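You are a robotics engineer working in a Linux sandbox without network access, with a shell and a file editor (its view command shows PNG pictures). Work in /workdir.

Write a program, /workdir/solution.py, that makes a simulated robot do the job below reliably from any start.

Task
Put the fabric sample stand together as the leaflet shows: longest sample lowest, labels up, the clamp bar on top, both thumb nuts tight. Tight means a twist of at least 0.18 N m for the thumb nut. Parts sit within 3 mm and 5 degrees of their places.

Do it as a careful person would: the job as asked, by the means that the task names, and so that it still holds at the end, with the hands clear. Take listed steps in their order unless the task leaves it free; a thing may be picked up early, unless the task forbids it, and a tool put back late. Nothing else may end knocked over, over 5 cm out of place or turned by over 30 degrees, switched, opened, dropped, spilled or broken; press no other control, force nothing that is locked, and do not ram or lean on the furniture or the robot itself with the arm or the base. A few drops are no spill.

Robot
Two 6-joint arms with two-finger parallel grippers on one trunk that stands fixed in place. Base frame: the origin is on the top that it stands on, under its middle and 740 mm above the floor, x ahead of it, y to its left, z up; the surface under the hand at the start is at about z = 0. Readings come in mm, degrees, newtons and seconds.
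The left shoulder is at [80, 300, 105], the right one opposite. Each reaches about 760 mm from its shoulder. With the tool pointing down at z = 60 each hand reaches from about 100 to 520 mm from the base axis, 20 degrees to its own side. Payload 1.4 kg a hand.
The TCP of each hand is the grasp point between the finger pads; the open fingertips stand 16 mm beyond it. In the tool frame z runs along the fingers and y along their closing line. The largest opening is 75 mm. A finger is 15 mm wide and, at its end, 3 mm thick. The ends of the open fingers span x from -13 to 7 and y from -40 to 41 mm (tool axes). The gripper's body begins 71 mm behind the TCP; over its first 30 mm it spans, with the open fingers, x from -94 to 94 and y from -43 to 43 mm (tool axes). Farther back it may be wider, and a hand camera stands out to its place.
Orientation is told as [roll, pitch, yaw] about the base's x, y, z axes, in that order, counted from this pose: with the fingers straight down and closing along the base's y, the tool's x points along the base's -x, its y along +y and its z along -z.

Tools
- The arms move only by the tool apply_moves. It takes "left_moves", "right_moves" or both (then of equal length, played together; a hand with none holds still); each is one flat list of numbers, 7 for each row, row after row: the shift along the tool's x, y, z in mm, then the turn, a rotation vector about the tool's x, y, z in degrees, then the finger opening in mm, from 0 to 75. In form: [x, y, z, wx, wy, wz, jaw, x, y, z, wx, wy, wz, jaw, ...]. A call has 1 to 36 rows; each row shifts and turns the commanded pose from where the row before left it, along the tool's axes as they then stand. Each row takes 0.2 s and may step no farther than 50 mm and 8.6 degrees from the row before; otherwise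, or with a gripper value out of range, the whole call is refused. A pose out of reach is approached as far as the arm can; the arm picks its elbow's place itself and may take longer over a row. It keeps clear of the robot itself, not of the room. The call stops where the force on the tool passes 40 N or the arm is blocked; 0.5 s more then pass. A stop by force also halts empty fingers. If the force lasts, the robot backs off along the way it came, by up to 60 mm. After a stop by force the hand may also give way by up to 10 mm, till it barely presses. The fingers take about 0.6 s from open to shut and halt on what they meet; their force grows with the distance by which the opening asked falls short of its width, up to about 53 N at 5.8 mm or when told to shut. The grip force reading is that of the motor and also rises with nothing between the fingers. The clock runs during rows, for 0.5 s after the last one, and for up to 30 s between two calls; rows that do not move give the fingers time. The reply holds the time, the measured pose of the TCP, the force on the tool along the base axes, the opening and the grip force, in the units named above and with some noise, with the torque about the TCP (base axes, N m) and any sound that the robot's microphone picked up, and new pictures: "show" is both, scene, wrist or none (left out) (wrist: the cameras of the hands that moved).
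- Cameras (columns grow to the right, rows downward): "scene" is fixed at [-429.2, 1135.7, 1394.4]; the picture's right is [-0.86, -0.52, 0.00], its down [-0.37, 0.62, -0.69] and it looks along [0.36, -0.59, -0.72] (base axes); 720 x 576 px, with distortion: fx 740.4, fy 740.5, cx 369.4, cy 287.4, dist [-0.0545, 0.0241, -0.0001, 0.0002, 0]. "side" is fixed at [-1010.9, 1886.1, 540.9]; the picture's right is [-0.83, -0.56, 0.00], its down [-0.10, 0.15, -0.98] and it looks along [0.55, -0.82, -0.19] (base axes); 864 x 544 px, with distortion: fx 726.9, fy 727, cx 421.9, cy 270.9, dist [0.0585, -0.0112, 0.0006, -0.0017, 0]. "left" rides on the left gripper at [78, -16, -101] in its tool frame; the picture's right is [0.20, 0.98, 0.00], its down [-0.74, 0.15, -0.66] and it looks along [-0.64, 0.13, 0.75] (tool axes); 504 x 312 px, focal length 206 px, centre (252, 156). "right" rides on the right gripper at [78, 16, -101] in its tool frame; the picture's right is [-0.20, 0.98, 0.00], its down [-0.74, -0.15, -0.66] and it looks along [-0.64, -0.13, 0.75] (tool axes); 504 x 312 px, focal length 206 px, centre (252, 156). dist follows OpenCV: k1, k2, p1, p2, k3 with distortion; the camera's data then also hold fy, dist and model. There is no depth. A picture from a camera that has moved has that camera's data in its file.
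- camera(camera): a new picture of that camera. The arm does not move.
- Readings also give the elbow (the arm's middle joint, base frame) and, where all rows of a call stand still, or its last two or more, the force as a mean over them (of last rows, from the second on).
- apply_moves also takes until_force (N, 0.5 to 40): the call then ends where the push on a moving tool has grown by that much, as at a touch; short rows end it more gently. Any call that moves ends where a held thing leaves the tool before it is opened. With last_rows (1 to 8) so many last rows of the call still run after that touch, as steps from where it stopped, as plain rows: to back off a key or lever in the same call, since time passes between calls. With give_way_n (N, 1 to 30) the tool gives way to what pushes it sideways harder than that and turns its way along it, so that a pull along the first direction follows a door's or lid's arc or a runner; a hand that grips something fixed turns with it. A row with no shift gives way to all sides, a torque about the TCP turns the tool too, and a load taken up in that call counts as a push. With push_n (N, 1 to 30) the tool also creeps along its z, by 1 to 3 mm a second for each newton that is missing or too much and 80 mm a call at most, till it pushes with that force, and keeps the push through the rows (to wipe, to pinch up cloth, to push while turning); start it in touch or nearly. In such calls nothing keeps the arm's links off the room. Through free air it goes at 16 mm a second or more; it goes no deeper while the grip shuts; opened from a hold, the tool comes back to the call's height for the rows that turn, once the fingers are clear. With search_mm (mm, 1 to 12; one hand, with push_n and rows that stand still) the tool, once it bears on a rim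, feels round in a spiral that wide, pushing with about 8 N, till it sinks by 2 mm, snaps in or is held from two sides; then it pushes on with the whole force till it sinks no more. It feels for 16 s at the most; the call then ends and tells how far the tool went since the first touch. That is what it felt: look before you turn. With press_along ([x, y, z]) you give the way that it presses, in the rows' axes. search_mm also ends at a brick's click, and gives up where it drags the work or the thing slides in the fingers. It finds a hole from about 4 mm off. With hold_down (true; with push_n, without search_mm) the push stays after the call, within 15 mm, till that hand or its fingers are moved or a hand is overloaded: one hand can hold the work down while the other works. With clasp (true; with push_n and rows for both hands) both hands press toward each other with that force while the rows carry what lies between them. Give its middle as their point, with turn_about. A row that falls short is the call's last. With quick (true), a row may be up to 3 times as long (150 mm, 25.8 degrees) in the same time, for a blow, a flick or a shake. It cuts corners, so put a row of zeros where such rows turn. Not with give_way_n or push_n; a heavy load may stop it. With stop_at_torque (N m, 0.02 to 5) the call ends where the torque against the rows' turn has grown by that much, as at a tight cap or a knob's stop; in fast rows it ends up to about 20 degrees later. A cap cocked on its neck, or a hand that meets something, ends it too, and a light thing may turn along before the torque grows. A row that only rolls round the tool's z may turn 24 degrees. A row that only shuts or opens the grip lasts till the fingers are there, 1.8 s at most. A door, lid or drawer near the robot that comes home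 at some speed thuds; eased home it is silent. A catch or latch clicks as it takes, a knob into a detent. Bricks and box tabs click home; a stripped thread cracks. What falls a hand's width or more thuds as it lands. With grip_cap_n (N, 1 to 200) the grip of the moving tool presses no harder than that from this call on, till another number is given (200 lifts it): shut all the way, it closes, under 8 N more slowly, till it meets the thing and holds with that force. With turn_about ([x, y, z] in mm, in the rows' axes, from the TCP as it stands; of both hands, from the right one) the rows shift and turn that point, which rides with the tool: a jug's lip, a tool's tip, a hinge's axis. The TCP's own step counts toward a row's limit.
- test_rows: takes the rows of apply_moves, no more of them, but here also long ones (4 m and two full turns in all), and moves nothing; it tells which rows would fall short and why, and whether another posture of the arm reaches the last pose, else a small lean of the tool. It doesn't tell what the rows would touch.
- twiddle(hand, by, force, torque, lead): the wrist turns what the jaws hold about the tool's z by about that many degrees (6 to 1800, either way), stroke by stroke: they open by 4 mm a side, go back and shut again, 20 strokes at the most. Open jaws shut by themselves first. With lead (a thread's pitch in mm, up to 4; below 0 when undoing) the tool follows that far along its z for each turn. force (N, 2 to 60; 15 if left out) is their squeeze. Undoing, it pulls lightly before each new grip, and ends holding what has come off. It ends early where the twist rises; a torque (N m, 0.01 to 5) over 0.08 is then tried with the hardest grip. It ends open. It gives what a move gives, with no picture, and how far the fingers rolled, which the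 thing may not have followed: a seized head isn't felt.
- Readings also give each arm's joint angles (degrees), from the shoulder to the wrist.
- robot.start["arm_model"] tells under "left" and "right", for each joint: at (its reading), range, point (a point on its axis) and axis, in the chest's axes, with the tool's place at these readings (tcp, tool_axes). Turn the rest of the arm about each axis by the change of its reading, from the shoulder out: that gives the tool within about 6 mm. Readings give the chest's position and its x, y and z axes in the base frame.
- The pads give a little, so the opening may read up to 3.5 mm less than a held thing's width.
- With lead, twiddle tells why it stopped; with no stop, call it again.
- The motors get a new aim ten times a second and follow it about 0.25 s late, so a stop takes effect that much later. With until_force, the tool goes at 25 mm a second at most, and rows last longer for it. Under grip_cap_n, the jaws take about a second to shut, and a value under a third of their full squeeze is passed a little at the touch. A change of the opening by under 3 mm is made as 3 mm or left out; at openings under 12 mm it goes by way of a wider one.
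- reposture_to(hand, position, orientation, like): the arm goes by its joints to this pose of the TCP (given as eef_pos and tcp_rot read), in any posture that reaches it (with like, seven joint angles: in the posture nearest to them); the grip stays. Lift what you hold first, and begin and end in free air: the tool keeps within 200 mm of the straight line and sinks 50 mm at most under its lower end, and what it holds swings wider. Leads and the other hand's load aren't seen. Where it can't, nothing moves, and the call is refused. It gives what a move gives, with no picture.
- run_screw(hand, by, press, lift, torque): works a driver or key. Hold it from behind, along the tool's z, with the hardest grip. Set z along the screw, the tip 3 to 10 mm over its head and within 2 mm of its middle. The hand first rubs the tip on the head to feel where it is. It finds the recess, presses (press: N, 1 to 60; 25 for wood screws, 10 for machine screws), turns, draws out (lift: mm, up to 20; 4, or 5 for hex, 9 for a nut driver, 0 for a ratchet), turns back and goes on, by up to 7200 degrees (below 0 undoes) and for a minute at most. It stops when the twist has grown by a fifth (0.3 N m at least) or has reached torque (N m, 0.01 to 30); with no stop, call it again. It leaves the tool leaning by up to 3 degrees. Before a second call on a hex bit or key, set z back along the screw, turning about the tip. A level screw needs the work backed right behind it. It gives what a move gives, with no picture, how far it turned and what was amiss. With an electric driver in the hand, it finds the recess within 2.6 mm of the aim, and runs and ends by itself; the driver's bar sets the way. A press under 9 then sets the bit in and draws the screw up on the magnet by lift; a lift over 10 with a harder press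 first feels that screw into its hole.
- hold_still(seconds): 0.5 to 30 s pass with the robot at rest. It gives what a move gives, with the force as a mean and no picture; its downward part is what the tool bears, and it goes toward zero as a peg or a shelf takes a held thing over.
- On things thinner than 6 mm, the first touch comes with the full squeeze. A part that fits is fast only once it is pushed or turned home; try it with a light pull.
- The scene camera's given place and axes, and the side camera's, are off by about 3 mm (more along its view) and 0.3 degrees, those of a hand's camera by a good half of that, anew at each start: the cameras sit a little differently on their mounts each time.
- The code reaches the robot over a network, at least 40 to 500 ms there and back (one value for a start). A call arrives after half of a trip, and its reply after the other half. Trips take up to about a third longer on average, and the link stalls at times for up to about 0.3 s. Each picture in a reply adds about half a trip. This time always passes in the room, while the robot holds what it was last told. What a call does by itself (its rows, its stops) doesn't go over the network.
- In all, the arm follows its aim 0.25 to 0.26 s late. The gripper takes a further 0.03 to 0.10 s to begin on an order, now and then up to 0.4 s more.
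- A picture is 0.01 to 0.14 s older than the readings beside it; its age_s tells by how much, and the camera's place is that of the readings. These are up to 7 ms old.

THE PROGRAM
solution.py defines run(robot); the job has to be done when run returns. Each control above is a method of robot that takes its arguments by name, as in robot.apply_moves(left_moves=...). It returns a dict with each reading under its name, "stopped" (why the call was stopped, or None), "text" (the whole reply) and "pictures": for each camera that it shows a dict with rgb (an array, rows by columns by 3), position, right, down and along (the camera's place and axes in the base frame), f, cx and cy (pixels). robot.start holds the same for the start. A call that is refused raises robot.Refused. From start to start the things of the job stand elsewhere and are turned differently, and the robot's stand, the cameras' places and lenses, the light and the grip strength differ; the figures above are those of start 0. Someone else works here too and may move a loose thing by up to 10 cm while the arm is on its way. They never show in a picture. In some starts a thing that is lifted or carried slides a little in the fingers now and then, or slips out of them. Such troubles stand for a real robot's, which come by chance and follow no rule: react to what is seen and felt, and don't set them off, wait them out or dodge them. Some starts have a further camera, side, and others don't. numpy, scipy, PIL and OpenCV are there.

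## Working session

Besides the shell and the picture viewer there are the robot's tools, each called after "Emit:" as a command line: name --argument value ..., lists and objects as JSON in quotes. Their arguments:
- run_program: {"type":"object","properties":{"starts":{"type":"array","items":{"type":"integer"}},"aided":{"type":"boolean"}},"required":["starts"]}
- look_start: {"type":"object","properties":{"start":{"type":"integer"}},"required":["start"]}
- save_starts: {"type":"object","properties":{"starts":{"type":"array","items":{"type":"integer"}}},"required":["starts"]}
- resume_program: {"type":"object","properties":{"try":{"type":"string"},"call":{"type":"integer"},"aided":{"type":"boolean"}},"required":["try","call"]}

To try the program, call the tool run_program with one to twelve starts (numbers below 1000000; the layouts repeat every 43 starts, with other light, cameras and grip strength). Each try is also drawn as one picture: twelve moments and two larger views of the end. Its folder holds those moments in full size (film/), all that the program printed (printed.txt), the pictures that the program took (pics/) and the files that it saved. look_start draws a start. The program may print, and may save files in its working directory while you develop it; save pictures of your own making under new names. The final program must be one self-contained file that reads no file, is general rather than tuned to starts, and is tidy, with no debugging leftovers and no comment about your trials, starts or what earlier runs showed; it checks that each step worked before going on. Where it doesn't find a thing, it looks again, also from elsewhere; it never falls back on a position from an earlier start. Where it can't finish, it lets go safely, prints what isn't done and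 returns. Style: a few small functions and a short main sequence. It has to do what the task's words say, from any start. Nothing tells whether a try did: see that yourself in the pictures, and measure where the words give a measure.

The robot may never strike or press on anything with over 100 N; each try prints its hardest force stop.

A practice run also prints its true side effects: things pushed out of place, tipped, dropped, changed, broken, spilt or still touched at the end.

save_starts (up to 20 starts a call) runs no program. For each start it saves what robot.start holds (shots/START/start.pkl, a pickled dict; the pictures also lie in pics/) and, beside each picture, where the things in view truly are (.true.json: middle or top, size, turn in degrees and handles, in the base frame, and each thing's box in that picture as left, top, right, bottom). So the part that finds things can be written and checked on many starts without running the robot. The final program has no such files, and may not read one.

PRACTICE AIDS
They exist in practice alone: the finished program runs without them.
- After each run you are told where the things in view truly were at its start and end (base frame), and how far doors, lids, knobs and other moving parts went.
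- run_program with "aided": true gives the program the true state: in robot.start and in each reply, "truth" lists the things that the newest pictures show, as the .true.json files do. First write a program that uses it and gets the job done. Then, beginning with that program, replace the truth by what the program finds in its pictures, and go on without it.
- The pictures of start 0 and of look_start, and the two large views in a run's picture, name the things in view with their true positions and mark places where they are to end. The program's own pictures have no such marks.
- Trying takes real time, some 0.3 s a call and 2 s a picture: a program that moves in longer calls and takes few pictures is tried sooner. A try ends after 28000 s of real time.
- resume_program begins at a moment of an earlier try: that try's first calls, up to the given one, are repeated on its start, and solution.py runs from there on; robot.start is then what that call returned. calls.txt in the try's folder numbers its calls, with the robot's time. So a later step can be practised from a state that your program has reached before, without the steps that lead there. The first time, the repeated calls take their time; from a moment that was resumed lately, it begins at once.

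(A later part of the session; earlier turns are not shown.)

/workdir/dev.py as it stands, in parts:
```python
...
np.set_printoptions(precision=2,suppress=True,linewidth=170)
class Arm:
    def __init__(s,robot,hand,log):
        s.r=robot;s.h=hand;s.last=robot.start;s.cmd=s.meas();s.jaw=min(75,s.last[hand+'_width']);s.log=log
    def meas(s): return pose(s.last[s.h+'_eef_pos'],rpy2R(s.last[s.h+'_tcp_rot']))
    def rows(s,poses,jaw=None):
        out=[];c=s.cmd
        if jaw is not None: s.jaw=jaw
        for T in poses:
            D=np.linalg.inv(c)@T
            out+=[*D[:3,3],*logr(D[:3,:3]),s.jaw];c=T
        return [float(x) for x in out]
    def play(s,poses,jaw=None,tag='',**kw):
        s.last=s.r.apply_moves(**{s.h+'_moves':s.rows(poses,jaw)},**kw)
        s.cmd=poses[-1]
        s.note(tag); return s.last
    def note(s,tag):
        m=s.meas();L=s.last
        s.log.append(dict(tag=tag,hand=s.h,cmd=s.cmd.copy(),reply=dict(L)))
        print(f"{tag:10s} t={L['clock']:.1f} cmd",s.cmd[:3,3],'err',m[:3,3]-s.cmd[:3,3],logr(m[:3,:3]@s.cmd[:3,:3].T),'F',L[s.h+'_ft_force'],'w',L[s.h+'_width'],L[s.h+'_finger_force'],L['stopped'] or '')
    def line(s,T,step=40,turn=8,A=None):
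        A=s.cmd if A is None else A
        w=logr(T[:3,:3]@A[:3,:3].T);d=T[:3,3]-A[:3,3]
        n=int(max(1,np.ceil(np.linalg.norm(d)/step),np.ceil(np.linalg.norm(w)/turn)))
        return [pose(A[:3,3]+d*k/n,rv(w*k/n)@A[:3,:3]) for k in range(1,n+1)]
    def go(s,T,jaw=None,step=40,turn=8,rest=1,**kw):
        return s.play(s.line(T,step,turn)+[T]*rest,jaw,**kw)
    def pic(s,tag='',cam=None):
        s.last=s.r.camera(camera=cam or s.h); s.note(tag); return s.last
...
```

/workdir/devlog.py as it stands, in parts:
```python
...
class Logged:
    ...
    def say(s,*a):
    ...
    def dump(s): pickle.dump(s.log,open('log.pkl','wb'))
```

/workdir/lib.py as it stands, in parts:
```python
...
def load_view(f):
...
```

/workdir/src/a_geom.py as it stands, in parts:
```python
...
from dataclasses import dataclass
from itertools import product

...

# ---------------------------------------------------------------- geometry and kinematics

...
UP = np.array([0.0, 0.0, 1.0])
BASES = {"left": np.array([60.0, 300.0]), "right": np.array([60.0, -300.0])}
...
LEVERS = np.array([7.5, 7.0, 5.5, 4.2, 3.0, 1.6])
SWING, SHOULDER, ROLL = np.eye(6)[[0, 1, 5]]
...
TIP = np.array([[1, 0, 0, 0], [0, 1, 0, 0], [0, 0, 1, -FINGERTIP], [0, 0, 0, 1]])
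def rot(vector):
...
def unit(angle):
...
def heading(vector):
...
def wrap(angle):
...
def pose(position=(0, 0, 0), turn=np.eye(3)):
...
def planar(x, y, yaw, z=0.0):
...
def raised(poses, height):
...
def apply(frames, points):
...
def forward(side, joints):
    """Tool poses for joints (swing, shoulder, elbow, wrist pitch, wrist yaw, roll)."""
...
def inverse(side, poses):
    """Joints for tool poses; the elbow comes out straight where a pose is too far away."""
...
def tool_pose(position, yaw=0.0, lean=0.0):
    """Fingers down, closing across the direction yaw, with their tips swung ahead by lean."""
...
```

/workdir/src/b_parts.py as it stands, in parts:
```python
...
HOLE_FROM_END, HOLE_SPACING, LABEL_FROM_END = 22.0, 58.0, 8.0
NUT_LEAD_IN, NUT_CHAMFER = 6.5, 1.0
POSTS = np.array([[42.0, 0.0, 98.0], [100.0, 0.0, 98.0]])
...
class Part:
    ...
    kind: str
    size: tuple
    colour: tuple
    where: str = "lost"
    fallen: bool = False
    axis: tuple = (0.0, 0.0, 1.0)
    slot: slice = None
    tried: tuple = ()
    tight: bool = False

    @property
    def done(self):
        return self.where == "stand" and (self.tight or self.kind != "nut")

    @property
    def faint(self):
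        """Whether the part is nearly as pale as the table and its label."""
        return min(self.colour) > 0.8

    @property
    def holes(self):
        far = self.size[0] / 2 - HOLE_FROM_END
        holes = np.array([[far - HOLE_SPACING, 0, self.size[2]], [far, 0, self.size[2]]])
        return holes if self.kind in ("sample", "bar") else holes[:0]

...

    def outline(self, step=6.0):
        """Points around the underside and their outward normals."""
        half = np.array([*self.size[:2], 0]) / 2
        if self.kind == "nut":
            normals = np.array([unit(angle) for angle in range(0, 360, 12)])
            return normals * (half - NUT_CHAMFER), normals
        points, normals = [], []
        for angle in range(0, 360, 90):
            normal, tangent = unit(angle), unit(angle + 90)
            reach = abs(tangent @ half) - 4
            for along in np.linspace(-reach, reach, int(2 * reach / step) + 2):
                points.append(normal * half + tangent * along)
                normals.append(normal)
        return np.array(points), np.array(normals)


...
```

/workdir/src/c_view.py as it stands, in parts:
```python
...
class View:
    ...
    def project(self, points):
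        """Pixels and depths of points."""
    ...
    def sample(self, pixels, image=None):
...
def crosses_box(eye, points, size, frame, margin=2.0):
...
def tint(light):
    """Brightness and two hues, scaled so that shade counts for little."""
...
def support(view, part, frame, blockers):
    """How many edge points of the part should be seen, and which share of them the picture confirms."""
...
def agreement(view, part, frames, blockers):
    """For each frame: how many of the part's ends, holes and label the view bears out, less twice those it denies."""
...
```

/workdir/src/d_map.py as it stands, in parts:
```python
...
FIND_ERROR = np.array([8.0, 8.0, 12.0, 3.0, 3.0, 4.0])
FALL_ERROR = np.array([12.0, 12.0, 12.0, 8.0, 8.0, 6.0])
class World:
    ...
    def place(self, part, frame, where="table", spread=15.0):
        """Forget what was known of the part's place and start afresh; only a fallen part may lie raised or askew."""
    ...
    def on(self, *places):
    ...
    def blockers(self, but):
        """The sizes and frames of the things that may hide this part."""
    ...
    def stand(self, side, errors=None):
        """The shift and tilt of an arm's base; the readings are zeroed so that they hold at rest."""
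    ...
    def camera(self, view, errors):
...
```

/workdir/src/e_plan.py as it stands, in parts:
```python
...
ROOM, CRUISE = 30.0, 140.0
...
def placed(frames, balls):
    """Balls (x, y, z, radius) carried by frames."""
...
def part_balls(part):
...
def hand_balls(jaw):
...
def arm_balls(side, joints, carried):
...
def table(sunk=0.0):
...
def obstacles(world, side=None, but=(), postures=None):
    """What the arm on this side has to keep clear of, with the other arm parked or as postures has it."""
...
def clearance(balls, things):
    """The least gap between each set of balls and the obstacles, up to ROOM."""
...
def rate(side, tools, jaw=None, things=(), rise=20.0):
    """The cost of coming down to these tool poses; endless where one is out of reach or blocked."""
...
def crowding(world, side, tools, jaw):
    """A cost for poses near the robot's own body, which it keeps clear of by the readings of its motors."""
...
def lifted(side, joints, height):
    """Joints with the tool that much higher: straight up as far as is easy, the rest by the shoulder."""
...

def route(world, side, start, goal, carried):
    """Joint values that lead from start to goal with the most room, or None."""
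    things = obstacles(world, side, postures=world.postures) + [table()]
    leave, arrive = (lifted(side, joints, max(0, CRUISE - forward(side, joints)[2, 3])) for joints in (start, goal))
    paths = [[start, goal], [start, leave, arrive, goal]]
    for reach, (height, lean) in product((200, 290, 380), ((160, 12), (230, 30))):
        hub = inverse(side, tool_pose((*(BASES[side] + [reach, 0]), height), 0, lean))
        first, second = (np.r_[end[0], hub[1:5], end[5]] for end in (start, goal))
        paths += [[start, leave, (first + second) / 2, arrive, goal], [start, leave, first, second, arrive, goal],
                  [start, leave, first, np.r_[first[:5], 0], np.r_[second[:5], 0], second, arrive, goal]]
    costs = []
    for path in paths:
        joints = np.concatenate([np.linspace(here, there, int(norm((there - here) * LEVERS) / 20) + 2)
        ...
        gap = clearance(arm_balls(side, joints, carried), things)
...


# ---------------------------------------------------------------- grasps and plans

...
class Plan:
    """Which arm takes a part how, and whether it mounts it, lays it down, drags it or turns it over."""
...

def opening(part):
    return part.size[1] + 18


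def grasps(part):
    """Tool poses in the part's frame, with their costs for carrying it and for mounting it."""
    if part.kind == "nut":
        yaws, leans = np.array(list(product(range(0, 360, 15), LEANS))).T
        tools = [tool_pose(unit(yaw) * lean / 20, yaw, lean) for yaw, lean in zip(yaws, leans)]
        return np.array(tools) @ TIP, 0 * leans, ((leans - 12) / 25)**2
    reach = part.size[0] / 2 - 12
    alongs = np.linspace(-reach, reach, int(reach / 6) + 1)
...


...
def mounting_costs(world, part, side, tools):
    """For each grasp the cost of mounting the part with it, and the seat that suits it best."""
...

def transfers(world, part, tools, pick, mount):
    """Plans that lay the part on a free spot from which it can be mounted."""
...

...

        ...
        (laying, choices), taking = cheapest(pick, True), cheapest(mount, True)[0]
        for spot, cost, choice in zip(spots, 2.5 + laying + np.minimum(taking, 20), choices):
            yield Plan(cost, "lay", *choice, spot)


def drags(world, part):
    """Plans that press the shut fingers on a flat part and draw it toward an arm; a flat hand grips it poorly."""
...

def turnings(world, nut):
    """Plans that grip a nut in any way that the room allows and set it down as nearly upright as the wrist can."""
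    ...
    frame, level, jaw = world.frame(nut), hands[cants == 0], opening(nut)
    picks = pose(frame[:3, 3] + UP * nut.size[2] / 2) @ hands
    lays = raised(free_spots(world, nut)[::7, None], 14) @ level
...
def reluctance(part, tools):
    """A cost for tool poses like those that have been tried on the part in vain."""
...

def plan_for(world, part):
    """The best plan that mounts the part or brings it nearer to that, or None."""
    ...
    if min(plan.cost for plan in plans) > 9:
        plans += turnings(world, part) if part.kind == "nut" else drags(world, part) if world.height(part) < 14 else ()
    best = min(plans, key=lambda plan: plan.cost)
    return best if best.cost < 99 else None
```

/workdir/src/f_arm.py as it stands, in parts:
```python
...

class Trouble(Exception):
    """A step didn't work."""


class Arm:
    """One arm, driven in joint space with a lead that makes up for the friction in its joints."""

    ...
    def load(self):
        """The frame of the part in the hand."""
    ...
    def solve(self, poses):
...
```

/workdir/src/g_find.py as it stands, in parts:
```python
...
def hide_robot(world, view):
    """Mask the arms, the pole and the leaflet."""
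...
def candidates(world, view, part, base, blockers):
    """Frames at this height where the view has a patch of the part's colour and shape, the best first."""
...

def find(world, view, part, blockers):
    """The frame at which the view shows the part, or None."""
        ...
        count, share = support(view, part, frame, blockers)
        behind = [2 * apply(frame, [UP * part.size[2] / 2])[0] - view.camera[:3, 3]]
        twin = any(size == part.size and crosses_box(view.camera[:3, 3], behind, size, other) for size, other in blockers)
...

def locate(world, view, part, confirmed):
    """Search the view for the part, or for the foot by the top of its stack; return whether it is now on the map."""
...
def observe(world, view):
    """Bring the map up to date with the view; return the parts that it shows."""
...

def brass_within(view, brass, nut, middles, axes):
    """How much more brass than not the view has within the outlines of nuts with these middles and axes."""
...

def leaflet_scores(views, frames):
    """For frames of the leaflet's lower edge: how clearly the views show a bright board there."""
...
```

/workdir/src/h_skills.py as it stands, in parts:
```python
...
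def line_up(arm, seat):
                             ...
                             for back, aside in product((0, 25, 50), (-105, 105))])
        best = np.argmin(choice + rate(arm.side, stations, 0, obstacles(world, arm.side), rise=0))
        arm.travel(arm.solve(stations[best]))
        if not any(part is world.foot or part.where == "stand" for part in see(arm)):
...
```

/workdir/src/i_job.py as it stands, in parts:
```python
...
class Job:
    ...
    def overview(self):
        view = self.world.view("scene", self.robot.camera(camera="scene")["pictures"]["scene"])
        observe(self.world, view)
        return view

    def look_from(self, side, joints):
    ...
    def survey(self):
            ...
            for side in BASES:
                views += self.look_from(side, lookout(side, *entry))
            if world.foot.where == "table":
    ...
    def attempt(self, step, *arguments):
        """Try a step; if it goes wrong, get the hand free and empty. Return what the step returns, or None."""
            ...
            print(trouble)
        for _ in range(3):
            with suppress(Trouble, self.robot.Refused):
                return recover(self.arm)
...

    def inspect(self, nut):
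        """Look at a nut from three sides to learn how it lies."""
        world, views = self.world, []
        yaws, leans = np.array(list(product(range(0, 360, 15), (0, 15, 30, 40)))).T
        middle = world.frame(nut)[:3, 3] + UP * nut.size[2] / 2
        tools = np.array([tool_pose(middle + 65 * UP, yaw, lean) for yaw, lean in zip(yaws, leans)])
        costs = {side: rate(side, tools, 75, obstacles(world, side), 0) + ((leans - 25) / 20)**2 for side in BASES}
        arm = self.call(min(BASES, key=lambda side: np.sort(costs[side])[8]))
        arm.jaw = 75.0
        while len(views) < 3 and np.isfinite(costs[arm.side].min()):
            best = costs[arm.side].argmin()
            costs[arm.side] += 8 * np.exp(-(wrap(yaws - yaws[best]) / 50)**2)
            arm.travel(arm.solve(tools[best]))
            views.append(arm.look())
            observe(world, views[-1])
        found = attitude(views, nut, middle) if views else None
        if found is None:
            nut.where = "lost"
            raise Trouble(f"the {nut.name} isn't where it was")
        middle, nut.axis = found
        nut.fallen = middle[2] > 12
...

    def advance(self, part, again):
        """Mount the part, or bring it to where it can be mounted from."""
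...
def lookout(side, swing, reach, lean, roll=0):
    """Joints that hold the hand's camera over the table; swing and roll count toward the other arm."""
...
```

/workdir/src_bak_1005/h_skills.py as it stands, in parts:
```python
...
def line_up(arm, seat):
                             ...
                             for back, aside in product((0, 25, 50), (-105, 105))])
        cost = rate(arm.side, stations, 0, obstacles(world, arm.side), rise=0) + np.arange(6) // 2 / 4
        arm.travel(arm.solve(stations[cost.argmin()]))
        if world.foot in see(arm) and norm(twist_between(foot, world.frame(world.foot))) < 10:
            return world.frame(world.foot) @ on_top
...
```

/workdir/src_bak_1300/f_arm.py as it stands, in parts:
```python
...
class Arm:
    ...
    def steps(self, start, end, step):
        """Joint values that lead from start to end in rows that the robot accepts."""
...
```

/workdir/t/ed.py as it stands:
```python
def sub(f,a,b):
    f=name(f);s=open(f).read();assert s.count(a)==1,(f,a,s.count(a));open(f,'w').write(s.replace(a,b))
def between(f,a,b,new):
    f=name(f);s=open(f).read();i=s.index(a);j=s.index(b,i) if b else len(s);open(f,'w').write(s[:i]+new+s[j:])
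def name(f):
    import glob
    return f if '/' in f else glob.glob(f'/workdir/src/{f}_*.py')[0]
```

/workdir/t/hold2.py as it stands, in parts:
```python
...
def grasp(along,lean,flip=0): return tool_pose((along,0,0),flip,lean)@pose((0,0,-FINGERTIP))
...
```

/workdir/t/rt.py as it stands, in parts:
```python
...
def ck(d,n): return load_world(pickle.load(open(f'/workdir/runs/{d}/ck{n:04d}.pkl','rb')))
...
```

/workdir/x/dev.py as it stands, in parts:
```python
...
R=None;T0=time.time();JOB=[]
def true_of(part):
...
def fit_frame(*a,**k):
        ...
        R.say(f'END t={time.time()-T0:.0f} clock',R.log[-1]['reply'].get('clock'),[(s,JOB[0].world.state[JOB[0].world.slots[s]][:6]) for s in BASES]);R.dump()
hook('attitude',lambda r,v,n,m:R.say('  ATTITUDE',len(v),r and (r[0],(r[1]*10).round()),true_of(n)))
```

```bash
cd /workdir; export OMP_NUM_THREADS=1 OPENBLAS_NUM_THREADS=1; python3 - <<'E'
import sys;sys.path.insert(0,'t')
from ed import *
between('e','def route(','# ---------------------------------------------------------------- grasps','''def detours(side, leave, arrive):
    """Lists of joint values to pass between these two: none, or ones with the hand drawn in and held high."""
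    yield []
    for reach, (height, lean) in product((200, 290, 380), ((160, 12), (230, 30))):
        hub = inverse(side, tool_pose((*(BASES[side] + [reach, 0]), height), 0, lean))
        first, second = (np.r_[end[0], hub[1:5], end[5]] for end in (leave, arrive))
        yield from ([(first + second) / 2], [first, second], [first, first * (1 - ROLL), second * (1 - ROLL), second])


def route(world, side, start, goal, carried):
    """Joint values that lead from start to goal with the most room, or None."""
    things = obstacles(world, side, postures=world.postures) + [table()]
    leaves, arrives = ([lifted(side, end, max(0, CRUISE - forward(side, end)[2, 3])), end] for end in (start, goal))
    for leave, arrive in product(leaves, arrives):
        paths, costs = [[goal]] + [[leave, *between, arrive, goal] for between in detours(side, leave, arrive)], []
        for path in paths:
            joints = np.concatenate([np.linspace(here, there, int(norm((there - here) * LEVERS) / 20) + 2)
                                     for here, there in zip([start, *path], path)])
            gap = clearance(arm_balls(side, joints, carried), things)
            if gap.min() >= min(gap[0], gap[-1]) - 1 and (gap < ROOM).sum() < 8:
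                return path
            blocked, squeeze = gap.min() < min(3, gap[0] - 2, gap[-1] - 2), 1 - gap / ROOM
            costs.append(np.inf if blocked else (1 + 20 * squeeze**2 + 200 * squeeze**5).sum())
        if np.isfinite(min(costs)):
            return paths[np.argmin(costs)]
    return None


''')
between('e','def drags(','def turnings(','''def pressings(world, part, side, spot, things):
    """Tool poses that press the shut fingers on a spot of the part's face, with their costs; a flat hand slides."""
    leans, rolls = np.array(list(product((15, 25, 35, 42, 54), (0, -90, 90, -105, 105)))).T
    hands = np.array([tool_pose((0, 0, 0), 0, lean) @ planar(-5 * (roll == 0), 0, roll) @ TIP
                      for lean, roll in zip(leans, rolls)])
    point = apply(world.frame(part), [spot + UP * part.size[2]])[0]
    tools = pose(point, rot(UP * heading(point[:2] - BASES[side]))) @ hands
    cost = rate(side, tools, 0, things, rise=0) + crowding(world, side, tools, 0) + reluctance(part, tools)
    return tools, cost + leans / 100 + 8 * (leans > 45)


def drags(world, part):
    """Plans that draw a flat part toward an arm."""
    frame, balls, rim = world.frame(part), part_balls(part), part.outline(step=30)[0]
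    for side, (inset, risk), edge in product(BASES, ((14, 0), (7, 1)), rim):
        things, spot = obstacles(world, side, but=[part]), edge * (1 - np.array([2, 2, 0]) * inset / part.size)
        tools, cost = pressings(world, part, side, spot, things + [table()])
        outward = apply(frame, [spot])[0, :2] - BASES[side]
        least_gap = min(8, clearance(placed(frame, balls), things) - 1)
        for veer in (0, -20, 20) if np.isfinite(cost.min()) else ():
            for way in np.arange(30, norm(outward) - 380, 30):
                shift = pose(-way * unit(heading(outward) + veer))
                if clearance(placed(shift @ frame, balls), things) < least_gap:
                    break
                total = cost + rate(side, shift @ tools, 0, things + [table()]) + risk + abs(veer) / 40
                yield Plan(9 + total.min() + (norm(outward) - way - 380) / 40, "drag", side,
                           inv(frame) @ tools[total.argmin()], shift @ frame)


def freeings(world, part):
    """Plans that draw a flat part away from what leaves no room for a finger beside it."""
    frame, shifts = world.frame(part), np.array([pose(45 * unit(angle)) for angle in range(0, 360, 15)])
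    balls, things = part_balls(part), obstacles(world, but=[part])
    gaps = clearance(placed(shifts @ frame, balls)[:, :, None], things)
    best = np.argmax(gaps.min(1) + gaps.mean(1))
    if clearance(placed(frame, balls), things) < min(16, gaps[best].min() - 5):
        for side, along, across in product(BASES, (0, -20, 20, -40, 40), (0, -12, 12)):
            things = obstacles(world, side, but=[part]) + [table()]
            tools, cost = pressings(world, part, side, np.array([along, across, 0]), things)
            cost += rate(side, shifts[best] @ tools, 0, things) + abs(along) / 30 + abs(across) / 30
            yield Plan(8 + cost.min(), "drag", side, inv(frame) @ tools[cost.argmin()], shifts[best] @ frame)


''')
sub('e','''        plans += turnings(world, part) if part.kind == "nut" else drags(world, part) if world.height(part) < 14 else ()
''','''        if part.kind == "nut":
            plans += turnings(world, part)
        elif world.height(part) < 24:
            plans += [*freeings(world, part), *drags(world, part)]
''')
E
cat > t/fr.py <<'E'
import sys;sys.path.insert(0,'/workdir');sys.path.insert(0,'/workdir/t')
from rt import *
for d,n,i in(('034_start346',88,2),('034_start346',118,2),('034_start373',192,6),('034_start380',175,5)):
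    w=ck(d,n);p=w.parts[i];t=time.time();pl=plan_for(w,p)
    print(w.state[p.slot],w.state[w.foot.slot],pl and (pl.action,pl.side,round(pl.cost,1),(pl.grasp@inv(TIP))[:3,3],(pl.target-w.frame(p))[:3,3],inverse(pl.side,w.frame(p)@pl.grasp)),round(time.time()-t))
    if pl:
        w.place(p,pl.target);pl=plan_for(w,p);print('   then',pl and (pl.action,pl.side,pl.cost))
w=ck('034_start381',341);n=w.parts[9];pl=plan_for(w,n)
st=np.array([-24,0,128,78,-6,5.]);goal=lifted('left',inverse('left',pl.target),40)
w.postures['right']=w.parked['right'];n.where='hand'
car=np.r_[hand_balls(26),placed(inv(pl.grasp),part_balls(n))];t=time.time()
print(np.array(route(w,'left',st,goal,car)),time.time()-t)
E
python3 t/fr.py
```

```text
[ 369.17 -105.29    1.18   -5.5     0.22    0.06] [363.5  -30.82   0.    -0.    -0.     0.01] ('drag', 'right', np.float64(8.5), array([4.08, 2.44, 9.55]), array([ 43.47, -11.65,   0.  ]), array([ 32.3 ,  19.71, 103.57,  41.72,   0.  ,   0.  ])) 5
   then ('lay', 'right', np.float64(7.858727264659224))
[ 330.23 -107.33    2.16   -3.7     0.41    0.06] [363.76 -30.73   0.    -0.    -0.     0.11] ('drag', 'right', np.float64(8.3), array([3.92, 2.71, 9.5 ]), array([ 43.47, -11.65,   0.  ]), array([ 35.55,  12.79, 112.41,  39.8 ,   0.  ,   0.  ])) 6
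   then None
[362.39 256.77   0.29  -0.38   0.67  -0.08] [313.47 169.93   0.    -0.    -0.    -0.19] ('drag', 'left', np.float64(8.7), array([ 4.77, -0.68,  9.35]), array([-11.65,  43.47,   0.  ]), array([ -8.12,   7.46, 119.26,  38.29,  -0.  ,   0.  ])) 4
   then ('mount', 'left', np.float64(0.1609773977050682))
[410.45  45.39  18.2   -3.58   0.56  -0.69] [363.38  20.33   0.    -0.    -0.    -0.03] ('drag', 'left', np.float64(10.0), array([ 0., 12.,  8.]), array([ 0., 45.,  0.]), array([-28.  ,  22.69,  98.53,  43.88,  -1.71,  83.6 ])) 5
   then ('drag', 'left', np.float64(8.151388717369679))
[[-24.     0.   128.    78.    -6.     5.  ]
 [-74.21  35.89  62.92  77.76  27.07 -74.  ]
 [-74.21  46.07  62.92  77.76  27.07 -74.  ]] 0.7698287963867188
```

```bash
cd /workdir; export OMP_NUM_THREADS=1 OPENBLAS_NUM_THREADS=1; python3 - <<'E'
import sys;sys.path.insert(0,'t')
from ed import *
sub('e','min(16, gaps[best].min() - 5)','min(24, gaps[best].min() - 3)')
E
cat > t/fr2.py <<'E'
import sys;sys.path.insert(0,'/workdir');sys.path.insert(0,'/workdir/t')
from rt import *
w=ck('034_start346',118);p=w.parts[2]
for q in w.on('table'): print(q.name,w.state[q.slot][[0,1,5]].round())
for k in range(4):
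    pl=plan_for(w,p);print(pl and (pl.action,pl.side,round(pl.cost,1),(pl.target-w.frame(p))[:3,3]))
    if not pl or pl.action!='drag': break
    w.place(p,pl.target)
E
python3 t/fr2.py
```

```text
foot [364. -31.   0.]
teal sample [ 330. -107.    0.]
green sample [261. 372. 152.]
yellow sample [ 385. -184. -178.]
red sample [436. 215.   4.]
beige sample [ 520. -423.  107.]
grey sample [ 218. -352.   78.]
clamp bar [ 211. -186.   69.]
first thumb nut [420. 308.   0.]
second thumb nut [535.  93.   0.]
('drag', 'right', np.float64(8.3), array([ 43.47, -11.65,   0.  ]))
None
```

```bash
cd /workdir; grep -E "DROP|fell|TROUBLE|PLAN|REPLACE|threaded|let go|over" runs/034_start349/dbg.txt | sed 's/  */ /g; s/\[ /[/g; s/\. / /g; s/array//g' | cut -c1-200 | head -24; tail -25 runs/034_start349/printed.txt | cut -c1-200; ls runs/034_start349 | grep -v -E "^(ck|d0|o0|h0)"
```

```text
[21] PLAN t=214 navy sample [348.5 -119.9 0 3.5] ('mount', 'left', 1.2, ([25.1, 0 , 0 , 180 ]), 24, ([-3 , 0 , 19.8, 0 ]))
[28] over [-0.7 2 11.6 0.3 0.2 -0.1] [348.1 -119.6 0 3.6] [([349.0, -119.0, 4.0], -86.0, 0)]
[33] DROP navy sample [393.6 123.5 142.9 3.7]
[34] fell [([399.0, 162.0, 24.0], 91.0, 180)]
[34] TROUBLE dropped navy 
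[39] PLAN t=273 navy sample [398 159.8 19.3 1 ] ('lay', 'left', 5.7, ([-50.2, 0 , 0 , 180 ]), 15, ([265., -75., 0., -60.]))
[44] over [-0.1 -0.1 14.9 0.1 0.3 -0.2] [397.6 159.9 19.8 0.8] [([399.0, 162.0, 24.0], 91.0, 180)]
[52] let go [263.9 -75.4 1.8 -59.9] [263.9 -75.4 1.8 -59.9] [([267.0, -76.0, 6.0], 30.0, 179)]
[54] PLAN t=320 navy sample [263.9 -75.4 0 -59.9] ('mount', 'left', 0.5, ([37.7, 0 , 0 , 180 ]), 15, ([-3 , 0 , 19.8, 0 ]))
[59] over [-1.7 1.1 13.6 0.3 0.1 -0.1] [265.6 -76 0 -60.8] [([268.0, -76.0, 4.0], 29.0, 180)]
[77] threaded left navy sample [0.1 -1.3 -1.6] q [-29.5 20.3 84.3 66 6.9 29.2] load [359.7 118.7 90.3 0 ] [([363.0, 120.0, 95.0], 90.0, 177)]
[80] let go [360.4 117.5 19.2 0.6] [359.5 119.9 19.8 0.1] [([363.0, 119.0, 24.0], 91.0, 180)]
[82] PLAN t=382 teal sample [293.9 248.5 -0 4.5] ('mount', 'left', 0.4, ([30.1, 0 , 0 , 180 ]), 15, ([7.5, 0 , 27.8, 0 ]))
[87] over [1.2 -1.2 14.8 0.1 0.2 -0.3] [293.9 248.4 -0 4.5] [([296.0, 249.0, 4.0], -85.0, 0)]
[100] threaded left teal sample [0.8 0 -0.7] q [-29.3 21.2 83 67 6.9 29 ] load [370.9 119.3 90.6 0.2] [([373.0, 120.0, 95.0], -90.0, 3)]
[103] let go [371.5 119.6 27.8 0.4] [370 119.6 27.8 0 ] [([373.0, 120.0, 32.0], -90.0, 0)]
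[105] PLAN t=444 green sample [411.1 476.6 0 -3.1] ('mount', 'left', 0.3, ([18.4, 0 , 0 , 180 ]), 15, ([18 , 0 , 35.8, 0 ]))
[110] over [1.5 0 15.6 0.2 -0 0.1] [411.2 476.6 0 -3.1] [([412.0, 477.0, 4.0], -93.0, 0)]
[119] DROP green sample [381.6 124.8 97.7 0 ]
[120] fell [([381.0, 188.0, 17.0], -84.0, 22)]
[120] TROUBLE dropped green
[125] REPLACE green sample [-18.3 -6.2 10 4.7 31 176.9]
[125] PLAN t=531 green sample [382.5 182.9 6.6 5.3] ('drag', 'left', 9.5, ([91.1, 9.2, 9 , 158.3]), 17, ([353.3, 189.8, 6.6, 5.3]))
[129] REPLACE green sample [-7.5 94.4 -9.8 18.3 -1.6 -12.6]
the red sample isn't where it was
the red sample isn't where it was
the red sample isn't where it was
the red sample isn't where it was
the red sample isn't where it was
the red sample isn't where it was
the red sample isn't where it was
the red sample isn't where it was
the red sample isn't where it was
the red sample isn't where it was
^^
  File "solution.py", line 1764, in assemble
    self.search([foot, part])
    ~~~~~~~~~~~^^^^^^^^^^^^^^
  File "solution.py", line 1705, in search
    self.attempt(self.look_from, *places.pop(np.argmin(misses)))
    ~~~~~~~~~~~~^^^^^^^^^^^^^^^^^^^^^^^^^^^^^^^^^^^^^^^^^^^^^^^^
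  File "solution.py", line 1807, in g
    if before: before(*a,**k)
               ~~~~~~^^^^^^^^
  File "solution.py", line 1840, in keep
    if time.time()-T0>LIMIT or R.troubles>14: raise RuntimeError('dev limit')
                                              ^^^^^^^^^^^^^^^^^^^^^^^^^^^^^^^
RuntimeError: dev limit

calls.txt
dbg.txt
film
film.png
log.pkl
pics
printed.txt
solution.py
```

```bash
cd /workdir; export OMP_NUM_THREADS=1 OPENBLAS_NUM_THREADS=1; python3 - <<'E'
import sys;sys.path.insert(0,'t')
from ed import *
# leeway
sub('b','''    tight: bool = False
''','''    tight: bool = False
    leeway: float = 18.0
''')
sub('b','''    @property
    def faint(self):''','''    @property
    def opening(self):
        """How far the fingers open to get round the part."""
        return self.size[1] + self.leeway

    @property
    def faint(self):''')
between('e','def opening(part):','def grasps(','')
import re,glob
for f in glob.glob('src/[e-i]_*.py'):
    s=open(f).read();s=re.sub(r'\bopening\((part|nut)\)',r'\1.opening',s);open(f,'w').write(s)
between('e','def plan_for(',None,'''def picking_costs(world, part, tools):
    """For each arm the costs of these grasps; the fingers open less widely where only that leaves them room."""
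    picks = world.frame(part) @ tools
    for leeway in (18.0, 9.0, 18.0):
        part.leeway, costs = leeway, {}
        for side in BASES:
            things = obstacles(world, side, [part]) + [table(12)]
            costs[side] = rate(side, raised(picks, 3 * part.fallen), part.opening, things) + 99 * (part.axis[2] < 0.9)
            costs[side] += reluctance(part, picks) + crowding(world, side, picks, 75 if leeway < 10 else part.opening)
        if min(cost.min() for cost in costs.values()) < 99:
            break
    return costs


def plan_for(world, part):
    """The best plan that mounts the part or brings it nearer to that, or None."""
    tools, carrying, mounting = grasps(part)
    pick, plans, mount = picking_costs(world, part, tools), [], {}
    for side in BASES:
        cost, seat = mounting_costs(world, part, side, tools)
        pick[side], mount[side] = pick[side] + carrying, carrying + cost + mounting
        total = pick[side] + cost + mounting
        plans.append(Plan(total.min(), "mount", side, tools[total.argmin()], seat[total.argmin()]))
    if min(plan.cost for plan in plans) > 3.5:
        plans += transfers(world, part, tools, pick, mount)
    if min(plan.cost for plan in plans) > 9:
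        if part.kind == "nut":
            plans += turnings(world, part)
        elif world.height(part) < 24:
            plans += [*freeings(world, part), *drags(world, part)]
    best = min(plans, key=lambda plan: plan.cost)
    return best if best.cost < 99 else None
''')
sub('e','crowding(world, side, picks, 75 if leeway < 10 else part.opening)','crowding(world, side, picks, part.size[1] + 18)')
sub('e','''def transfers(''','''def over_stand(world, start, goals):
    """Whether the straight ways from start to the goals lead over the stand."""
    start, goals = (frames[..., :3, 3] * [1, 1, 0] + UP for frames in (start, goals))
    return crosses_box(start, goals, world.foot.size, world.frame(world.foot), 10)


def transfers(''')
sub('e','''        for spot, cost, choice in zip(spots, 2.5 + laying + np.minimum(taking, 20), choices):
''','''        costs = 2.5 + laying + np.minimum(taking, 20) + over_stand(world, world.frame(part), spots)
        for spot, cost, choice in zip(spots, costs, choices):
''')
sub('h','''        best = np.argmin(choice + rate(arm.side, stations, 0, obstacles(world, arm.side), rise=0))
''','''        cost = rate(arm.side, stations, 0, obstacles(world, arm.side), rise=0)
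        best = np.argmin(choice + cost + 1.5 * over_stand(world, arm.load, stations @ arm.hold))
''')
# attitude
between('g','def brass_within(','def leaflet_scores(','''def brass_within(view, brass, middles, axis):
    """How much more brass than not the view has within the outlines of nuts with these middles and this axis."""
    rays = middles - view.camera[:3, 3]
    ranges = norm(rays, axis=-1)
    rays /= ranges[:, None]
    across = np.cross(axis, rays)
    sine = norm(across, axis=-1, keepdims=True) + 1e-9
    steps, (radius, half_height) = np.linspace(-0.95, 0.95, 20), NUT_CORE
    reach = half_height * sine + radius * np.abs(rays @ axis)[:, None] * np.sqrt(1 - steps**2)
    chords = middles[:, None] + radius * steps[:, None] * (across / sine)[:, None]
    points = chords[:, :, None] + (reach[..., None] * steps)[..., None] * np.cross(rays, across / sine)[:, None, None]
    return (view.sample(view.project(points)[0], brass).mean(2) * reach).mean(1) * (180 / ranges)**2


def attitude(views, middle):
    """The middle of a nut that stands or lies about there and the direction of its closed top, or None."""
    brasses = [np.clip(-10 * tint(view.image)[..., 2] - 3.3, -1, 1) * (view.free > 9000) for view in views]
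    axes = np.array([UP] + [unit(angle) for angle in range(0, 180, 10)])
    shifts = np.array(list(product(range(-2, 3), repeat=3)))

    def scores(step, axis):
        return np.array([brass_within(*pair, middle + step * shifts, axis) for pair in zip(views, brasses)])

    for step in (8, 4, 2, 1, 0.5):
        middle = middle + step * shifts[scores(step, UP).sum(0).argmax()]
    fits = np.array([scores(0.8, axis).max(1).mean() + 0.7 * axis[2] for axis in axes])
    axis, closed = axes[fits.argmax()], 0.0
    face = 2 * shifts[shifts[:, 2] == 0] @ np.linalg.svd(axis[None])[2][::-1]
    for view in views:
        facing = axis @ (view.camera[:3, 3] - middle) / norm(view.camera[:3, 3] - middle)
        light = view.sample(view.project(middle + np.sign(facing) * axis * NUT_CORE[1] + face)[0]).sum(-1)
        closed += facing**3 * np.clip(light.min() / (np.median(light) + 1e-6) - 0.45, -0.3, 0.3)
    return (middle, axis if closed >= 0 else -axis) if fits.max() > 5 else None


''')
sub('b','NUT_LEAD_IN, NUT_CHAMFER = 6.5, 1.0','NUT_LEAD_IN, NUT_CHAMFER, NUT_CORE = 6.5, 1.0, (12.3, 7.5)')
sub('b','''    def outline(self''','''    def middle(self, frame):
        return apply(frame, [UP * self.size[2] / 2])[0]

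    def outline(self''')
sub('g','2 * apply(frame, [UP * part.size[2] / 2])[0] - view.camera[:3, 3]','2 * part.middle(frame) - view.camera[:3, 3]')
sub('e','pose(frame[:3, 3] + UP * nut.size[2] / 2) @ hands','pose(nut.middle(frame)) @ hands')
sub('e','''def picking_costs(''','''def vantage(world, nut, views, last_side):
    """An arm and a tool pose from which its camera has a free sight of the nut, unlike that of the views."""
    middle, options = nut.middle(world.frame(nut)), []
    yaws, leans, heights = np.array(list(product(range(0, 360, 15), (0, 15, 30, 40), (65, 110)))).T
    tools = np.array([tool_pose(middle + UP * height, yaw, lean) for yaw, lean, height in zip(yaws, leans, heights)])
    for side in BASES:
        eyes = (tools @ world.mounts[side])[:, :3, 3]
        cost = rate(side, tools, 75, obstacles(world, side), 0) + reluctance(nut, tools) + 3 * (side != last_side)
        cost += 8 * np.any([crosses_box(middle, eyes, *blocker) for blocker in world.blockers(nut)], axis=0)
        for view in views:
            cost += 8 * np.exp(-(wrap(heading(eyes - middle) - heading(view.camera[:3, 3] - middle)) / 50)**2)
        cost += ((leans - 25) / 20)**2 + heights / 25
        options.append((cost.min(), side, tools[cost.argmin()]))
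    cost, side, tool = min(options, key=lambda option: option[0])
    if np.isinf(cost):
        raise Trouble(f"neither arm can get near the {nut.name}")
    return side, tool


def picking_costs(''')
between('f','class Trouble','class Arm:','')
sub('a','''# ---------------------------------------------------------------- geometry''','''
class Trouble(Exception):
    """A step didn't work."""


# ---------------------------------------------------------------- geometry''')
between('i','    def inspect(','    def advance(','''    def inspect(self, nut):
        """Look at a nut from three sides to learn how it lies."""
        world, views = self.world, []
        nut.where = "lost"
        for _ in range(3):
            side, tool = vantage(world, nut, views, self.arm.side)
            nut.tried += (tool,)
            views.append(self.look_from(side, self.arms[side].solve(tool)))
        found = attitude(views, nut.middle(world.frame(nut)))
        if found is None:
            nut.where = "lost"
            raise Trouble(f"the {nut.name} isn't where it was")
        middle, nut.axis = found
        nut.fallen = middle[2] > 11
        world.place(nut, pose(middle - UP * nut.size[2] / 2), spread=3.0)

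''')
sub('i','''        nut.where = "lost"
        for _ in range(3):
            side, tool''','''        for _ in range(3):
            side, tool''')
sub('i','''        observe(self.world, view)
        return [view, self.overview()]
''','''        observe(self.world, view)
        return view
''')
sub('i','views += self.look_from(side, lookout(side, *entry))','views += [self.look_from(side, lookout(side, *entry)), self.overview()]')
sub('i','''            self.attempt(self.look_from, *places.pop(np.argmin(misses)))
''','''            self.attempt(self.look_from, *places.pop(np.argmin(misses)))
            self.overview()
''')
sub('x/dev.py',"lambda r,v,n,m:R.say('  ATTITUDE',len(v),r and (r[0],(r[1]*10).round()),true_of(n))","lambda r,v,m:R.say('  ATTITUDE',len(v),r and (r[0],(r[1]*10).round()),true_of(JOB[0].world.parts[-1]))")
E
cat > t/att4.py <<'E'
import sys;sys.path.insert(0,'/workdir');sys.path.insert(0,'/workdir/t')
from attset import *
C=pickle.load(open('/workdir/t/attset.pkl','rb'));bad=0
for c in C:
    t=c[3]
    if t[0][2]>20: continue
    V=[]
    for n in c[1]:
        w,v,_=load_view(f'{c[0]}/o{n:04d}.pkl');hide_robot(w,v);V.append(v)
    r=attitude(V,c[2])
    ok=r and abs(np.degrees(np.arccos(r[1][2]))-t[2])<1
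    if not ok or t[2]==90: print(c[0][-3:],c[1][-1],t,r,ok)
E
python3 t/att4.py; python3 t/fr2.py
```

```text
352 382 ([298.0, -80.0, 14.0], 90.0, 90) (array([297.84, -80.91,  13.8 ]), array([-1., -0., -0.])) True
352 395 ([298.0, -80.0, 14.0], 105.0, 90) (array([296.59, -81.16,  14.05]), array([-0.94, -0.34, -0.  ])) True
352 412 ([300.0, -80.0, 13.0], 90.0, 90) (array([299.34, -81.66,  13.3 ]), array([-1., -0., -0.])) True
352 450 ([293.0, 104.0, 14.0], -44.0, 90) (array([291.81, 102.09,  12.3 ]), array([0.64, 0.77, 0.  ])) True
352 504 ([271.0, -103.0, 14.0], -135.0, 90) (array([ 269.69, -104.77,   13.3 ]), array([-0.64,  0.77,  0.  ])) True
352 547 ([291.0, 104.0, 14.0], 135.0, 90) (array([289.37, 101.88,  12.3 ]), array([0.77, 0.64, 0.  ])) True
354 569 ([337.0, 76.0, 14.0], 75.0, 90) (array([336.94,  75.24,  13.3 ]), array([-0.94,  0.34,  0.  ])) True
361 514 ([315.0, -97.0, 13.0], 29.0, 90) (array([314.69, -97.32,  12.8 ]), array([ 0.5 , -0.87, -0.  ])) True
361 590 ([292.0, -92.0, 14.0], 15.0, 90) (array([291.44, -93.9 ,  13.3 ]), array([-0.34,  0.94,  0.  ])) True
361 644 ([306.0, 75.0, 14.0], -30.0, 90) (array([305.42,  77.69,  12.8 ]), array([-0.5 , -0.87, -0.  ])) True
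361 698 ([293.0, -94.0, 14.0], 15.0, 90) (array([291.9 , -95.28,  13.8 ]), array([-0.34,  0.94,  0.  ])) True
361 734 ([290.0, -90.0, 14.0], 14.0, 90) (array([289.67, -91.05,  13.3 ]), array([-0.34,  0.94,  0.  ])) True
369 472 ([293.0, 53.0, 13.0], -45.0, 90) (array([293.49,  56.44,  11.8 ]), array([-0.64, -0.77, -0.  ])) True
369 544 ([291.0, 61.0, 13.0], 135.0, 90) (array([289.77,  63.5 ,  11.3 ]), array([0.64, 0.77, 0.  ])) True
369 584 ([295.0, 50.0, 14.0], 136.0, 90) (array([293.79,  51.71,  13.3 ]), array([0.64, 0.77, 0.  ])) True
369 604 ([230.0, 70.0, 9.0], 74.0, 0) None None
foot [364. -31.   0.]
teal sample [ 330. -107.    0.]
green sample [261. 372. 152.]
yellow sample [ 385. -184. -178.]
red sample [436. 215.   4.]
beige sample [ 520. -423.  107.]
grey sample [ 218. -352.   78.]
clamp bar [ 211. -186.   69.]
first thumb nut [420. 308.   0.]
second thumb nut [535.  93.   0.]
('drag', 'right', np.float64(8.3), array([ 43.47, -11.65,   0.  ]))
('mount', 'right', np.float64(3.0), array([-366.2 ,  118.98,   25.64]))
```

```bash
cd /workdir; export OMP_NUM_THREADS=1 OPENBLAS_NUM_THREADS=1; cat > t/fallset.py <<'E'
import sys;sys.path.insert(0,'/workdir')
from lib import *
import re
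out=[]
for d in sorted(glob.glob('/workdir/runs/03[1-9]_start*')):
    if not os.path.exists(d+'/log.pkl'): continue
    txt=open(d+'/dbg.txt').read()
    if 'DROP' not in txt and 'left the tool' not in txt: continue
    L={e.get('n'):e for e in pickle.load(open(d+'/log.pkl','rb'))};cnt={}
    for f in sorted(glob.glob(d+'/o0*.pkl')):
        n=int(f[-8:-4]);x=pickle.load(open(f,'rb'))
        for i,p in enumerate(x['parts']):
            if p.get('fallen') and p['kind']!='nut' and p['where']!='hand':
                T=[t for t in L[n]['reply'].get('truth',[]) if t['size'][1]==p['size'][0]]
                if not T: continue
                t=T[0];key=(i,tuple(t['centre']));cnt[key]=cnt.get(key,0)+1
                if cnt[key]<=8: out.append((f,i,t['centre'],t['yaw'],t['tilt'],x['view']['name'],p['where']))
pickle.dump(out,open('/workdir/t/fallset.pkl','wb'))
from collections import Counter
for k,v in Counter((o[0][14:26],o[1],tuple(o[2]),o[3],o[4]) for o in out).items():
    if k[4]>2 or k[2][2]>6: print(k,v)
print(len(out),len({(o[0][14:26],o[1],tuple(o[2])) for o in out}))
E
python3 t/fallset.py
```

```text
('034_start346', 1, (370.0, -10.0, 24.0), -76.0, 0) 4
('034_start349', 1, (399.0, 162.0, 24.0), 91.0, 180) 4
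('034_start349', 3, (381.0, 188.0, 17.0), -84.0, 22) 3
('034_start349', 5, (404.0, 136.0, 77.0), -89.0, 67) 8
('034_start349', 5, (404.0, 137.0, 77.0), -89.0, 70) 1
('034_start352', 5, (400.0, 19.0, 98.0), -90.0, 31) 5
('034_start352', 6, (179.0, -69.0, 15.0), 154.0, 12) 4
('034_start352', 7, (403.0, -218.0, 10.0), -115.0, 7) 4
('034_start354', 2, (249.0, -16.0, 22.0), 62.0, 14) 4
('034_start358', 2, (318.0, -198.0, 32.0), -59.0, 0) 4
('034_start358', 3, (382.0, -179.0, 88.0), -91.0, 28) 4
('034_start361', 1, (362.0, -181.0, 24.0), -90.0, 0) 3
('034_start361', 2, (249.0, -229.0, 24.0), -106.0, 23) 4
('034_start361', 8, (434.0, -172.0, 98.0), 90.0, 50) 6
('034_start361', 8, (434.0, -171.0, 97.0), 90.0, 47) 2
('034_start361', 8, (437.0, -97.0, 14.0), -82.0, 170) 5
('034_start361', 8, (437.0, -89.0, 5.0), -90.0, 180) 8
('034_start365', 1, (316.0, -33.0, 82.0), -92.0, 28) 3
('034_start365', 1, (315.0, -35.0, 78.0), -78.0, 26) 1
('034_start365', 1, (315.0, -36.0, 78.0), -77.0, 26) 3
('034_start365', 1, (314.0, -40.0, 82.0), -59.0, 54) 1
('034_start365', 1, (314.0, -41.0, 82.0), -54.0, 60) 8
('034_start365', 1, (315.0, -40.0, 83.0), -54.0, 61) 1
('034_start365', 1, (315.0, -40.0, 83.0), -53.0, 62) 7
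('034_start365', 1, (316.0, -38.0, 78.0), -74.0, 27) 7
('034_start365', 1, (316.0, -37.0, 76.0), -80.0, 25) 1
('034_start365', 1, (316.0, -41.0, 78.0), -75.0, 22) 7
('034_start369', 2, (371.0, -24.0, 85.0), -87.0, 27) 4
('034_start369', 4, (393.0, -31.0, 48.0), -89.0, 0) 8
('034_start373', 2, (323.0, 168.0, 32.0), -89.0, 0) 1
('034_start378', 4, (446.0, -183.0, 16.0), -43.0, 27) 8
('034_start380', 1, (365.0, 19.0, 78.0), -89.0, 25) 4
('034_start380', 5, (413.0, 55.0, 44.0), -90.0, 61) 8
('034_start381', 4, (394.0, 20.0, 77.0), -90.0, 9) 4
268 62
```

```bash
cd /workdir; export OMP_NUM_THREADS=1 OPENBLAS_NUM_THREADS=1; cat > t/fall.py <<'E'
import sys;sys.path.insert(0,'/workdir')
from lib import *
import lib
S=pickle.load(open('/workdir/t/fallset.pkl','rb'));half=int(sys.argv[1]);old=len(sys.argv)>2
if old:
    src=open('/workdir/src_bak_1600/g_find.py').read();exec(src[src.index('def find('):src.index('def locate(')])
cnt={};res=[]
for j,(f,i,c,yaw,tilt,cam,where) in enumerate(S):
    key=(f[14:26],i,tuple(c));cnt[key]=cnt.get(key,0)+1
    if cnt[key]>5 or j%2!=half or tilt>150: continue
    if tilt<3 and c[2]<6 and cnt[key]>2: continue
    w,v,_=load_view(f);p=w.parts[i];hide_robot(w,v);t0=time.time()
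    F=find(w,v,p,[(o.size,w.frame(o)) for o in w.on('stand')]);dt=time.time()-t0
    if F is None: print(f[14:26],f[-8:-4],i,cam[0],c,tilt,'None %.1fs'%dt);continue
    m=p.middle(F);px=norm(np.diff(v.project(np.array([m,c],float))[0],axis=0))*v.project(m)[1]/v.picture['f']
    e=wrap(heading(F[:3,0])-yaw-90);tl=np.degrees(np.arccos(F[2,2]))
    print(f[14:26],f[-8:-4],i,cam[0],c,tilt,'lat %.0f 3d %.0f yaw %.0f tilt %.0f'%(px,norm(m-c),e,tl),np.round(support(v,p,F,[]),2),'%.1fs'%dt,'BAD' if px>9 or abs(e)>12 else '')
E
python3 - <<'E'
import sys;sys.path.insert(0,'t')
from ed import *
between('g','def find(','def locate(','''def guesses(world, view, part, blockers):
    """Frames from which to start a fit; a fallen part may lie at any height and, last of all, askew."""
    if not part.fallen:
        yield from candidates(world, view, part, world.height(part) * (part.where == "stand"), blockers)
        return
    for base in range(0, 100, 15):
        yield from candidates(world, view, part, base, blockers)
    for base in (15, 45, 75) if part.kind != "nut" else ():
        for frame in islice(candidates(world, view, part, base, blockers), 2):
            yield from (frame @ pose(turn=rot(tilt)) for tilt in ((0, 25, 0), (0, -25, 0), (35, 0, 0), (-35, 0, 0)))


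def settle(view, part, frame, blockers):
    """The frame near this one that suits the part best: by its sides, then by its ends and marks, then by all."""
    spread, radii = (FALL_ERROR, (10, 8, 6, 4, 3)) if part.fallen else (FIND_ERROR, (6, 4, 3))
    frame = fit_frame(view, part, frame, frame, spread, radii, blockers, holes=False)
    if part.kind != "nut":
        turns = np.array([0, 180] if part.kind == "sample" and part.where != "stand" else [0])
        frames = frame @ np.array([planar(along, 0, turn) for along in np.arange(-60, 61, 1.5) for turn in turns])
        scores = agreement(view, part, frames, blockers).reshape(-1, len(turns))
        frame = frames[(cv2.blur(scores, (1, 3)) - turns / 900).argmax()]
    return fit_frame(view, part, frame, frame, spread, (4, 3, 2, 2), blockers)


def find(world, view, part, blockers):
    """The frame at which the view shows the part, or None."""
    needed = 0.5 if part.kind == "foot" or part.faint else 1.4 if part.where == "stand" else 1.6
    best, most, eye = None, 0, view.camera[:3, 3]
    for guess in guesses(world, view, part, blockers):
        frame = settle(view, part, guess, blockers)
        count, share = support(view, part, frame, blockers)
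        marks = 3 if part.kind == "nut" else agreement(view, part, frame[None], blockers)[0]
        twin = any(crosses_box(eye, [2 * part.middle(frame) - eye], *other) for other in blockers if other[0] == part.size)
        if share > 0.5 and count > 0.5 * len(part.outline()[0]) and marks > needed and not twin:
            if not part.fallen or part.kind == "nut" or share + marks / 10 > 1.2:
                return frame
            if share + marks / 10 > most:
                best, most = frame, share + marks / 10
    return best


''')
sub('a','from itertools import product','from itertools import islice, product')
E
(python3 t/fall.py 0 old > /tmp/o0; python3 t/fall.py 0 > /tmp/n0)& (python3 t/fall.py 1 old > /tmp/o1; python3 t/fall.py 1 > /tmp/n1); wait; sort /tmp/o0 /tmp/o1 > /tmp/o; sort /tmp/n0 /tmp/n1 > /tmp/n; for f in o n; do wc -l < /tmp/$f; grep -c BAD /tmp/$f; grep -c None /tmp/$f; done; paste -d'|' /tmp/o /tmp/n | grep -E "BAD" | sed 's/034_start//g; s/\.0//g; s/  */ /g' | awk -F'|' '{n=split($2,a,"] ");print $1" | "a[2]" "a[3]}' | cut -c1-210
```

```text
167
11
67
167
15
55
349 0203 5 s [404, 136, 77] 67 lat 3 3d 26 yaw 1 tilt 15 [74. 0.74] 2s  | 67 lat 6 3d 47 yaw 177 tilt 45 [74. 0.5 8.6s BAD
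349 0211 5 l [404, 136, 77] 67 lat 18 3d 22 yaw -179 tilt 3 [67. 0.51] 1.3s BAD | 67 lat 18 3d 22 yaw -179 tilt 3 [67. 0.51 3.4s BAD
352 0187 5 l [400, 19, 98] 31 lat 10 3d 19 yaw -12 tilt 14 [50. 0.86] 3.3s BAD | 31 lat 0 3d 1 yaw -3 tilt 26 [68. 0.68 7.3s 
358 0276 8 r [247, -75, 5] 0 lat 2 3d 4 yaw -180 tilt 1 [61. 0.98] 0.3s BAD | 0 lat 2 3d 4 yaw -180 tilt 1 [61. 0.98 0.3s BAD
358 0277 8 s [247, -75, 5] 0 lat 1 3d 2 yaw -180 tilt 1 [61. 0.98] 0.3s BAD | 0 lat 1 3d 2 yaw -180 tilt 1 [61. 0.98 0.4s BAD
361 0388 8 s [434, -172, 98] 50 lat 2 3d 5 yaw 180 tilt 23 [50. 0.76] 2.9s BAD | 50 lat 1 3d 13 yaw -179 tilt 36 [48. 0.83 6.6s BAD
361 0401 8 r [434, -171, 97] 47 None 1.9s | 47 lat 2 3d 21 yaw -179 tilt 39 [37. 0.84 4.6s BAD
365 0063 1 r [316, -33, 82] 28 lat 18 3d 31 yaw 1 tilt 28 [71. 0.93] 2.9s BAD | 28 lat 8 3d 12 yaw 1 tilt 27 [68. 1. 7.1s 
365 0064 1 s [316, -33, 82] 28 lat 1 3d 83 yaw -18 tilt 9 [102. 0.72] 0.5s BAD | 28 lat 2 3d 75 yaw -12 tilt 16 [102. 0.73 10.6s BAD
365 0073 1 s [315, -36, 78] 26 lat 1 3d 91 yaw -24 tilt 8 [121. 0.59] 0.8s BAD | 26 lat 2 3d 41 yaw -10 tilt 19 [102. 0.84 10.5s 
365 0081 1 r [314, -41, 82] 60 None 3.9s | 60 lat 10 3d 24 yaw -30 tilt 23 [69. 0.7 8s BAD
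365 0084 1 r [314, -41, 82] 60 None 4.2s | 60 lat 6 3d 7 yaw -31 tilt 29 [58. 0.81 7.4s BAD
365 0483 1 r [315, -40, 83] 62 None 3.9s | 62 lat 4 3d 21 yaw -33 tilt 26 [69. 0.57 8.1s BAD
365 0693 1 s [316, -38, 78] 27 lat 4 3d 100 yaw -26 tilt 7 [125. 0.54] 0.4s BAD | 27 lat 1 3d 79 yaw -13 tilt 21 [102. 0.85 6.6s BAD
365 0711 1 r [316, -41, 78] 22 lat 100 3d 88 yaw 180 tilt 1 [82. 0.67] 1.5s BAD | 22 lat 101 3d 90 yaw 173 tilt 2 [81. 0.77 4.9s BAD
380 0043 1 s [365, 19, 78] 25 None 6.4s | 25 lat 9 3d 41 yaw -26 tilt 12 [84. 0.73 10.1s BAD
380 0175 5 s [413, 55, 44] 61 lat 8 3d 22 yaw 0 tilt 3 [74. 0.73] 0.6s  | 61 lat 9 3d 16 yaw -3 tilt 3 [74. 0.73 0.9s BAD
380 0184 5 l [413, 55, 44] 61 lat 10 3d 11 yaw -1 tilt 2 [74. 0.78] 1.1s BAD | 61 lat 2 3d 11 yaw -0 tilt 64 [74. 0.99 5.8s 
381 0197 4 l [394, 20, 77] 9 None 3.7s | 9 lat 31 3d 120 yaw 3 tilt 25 [60. 0.73 6.6s BAD
```

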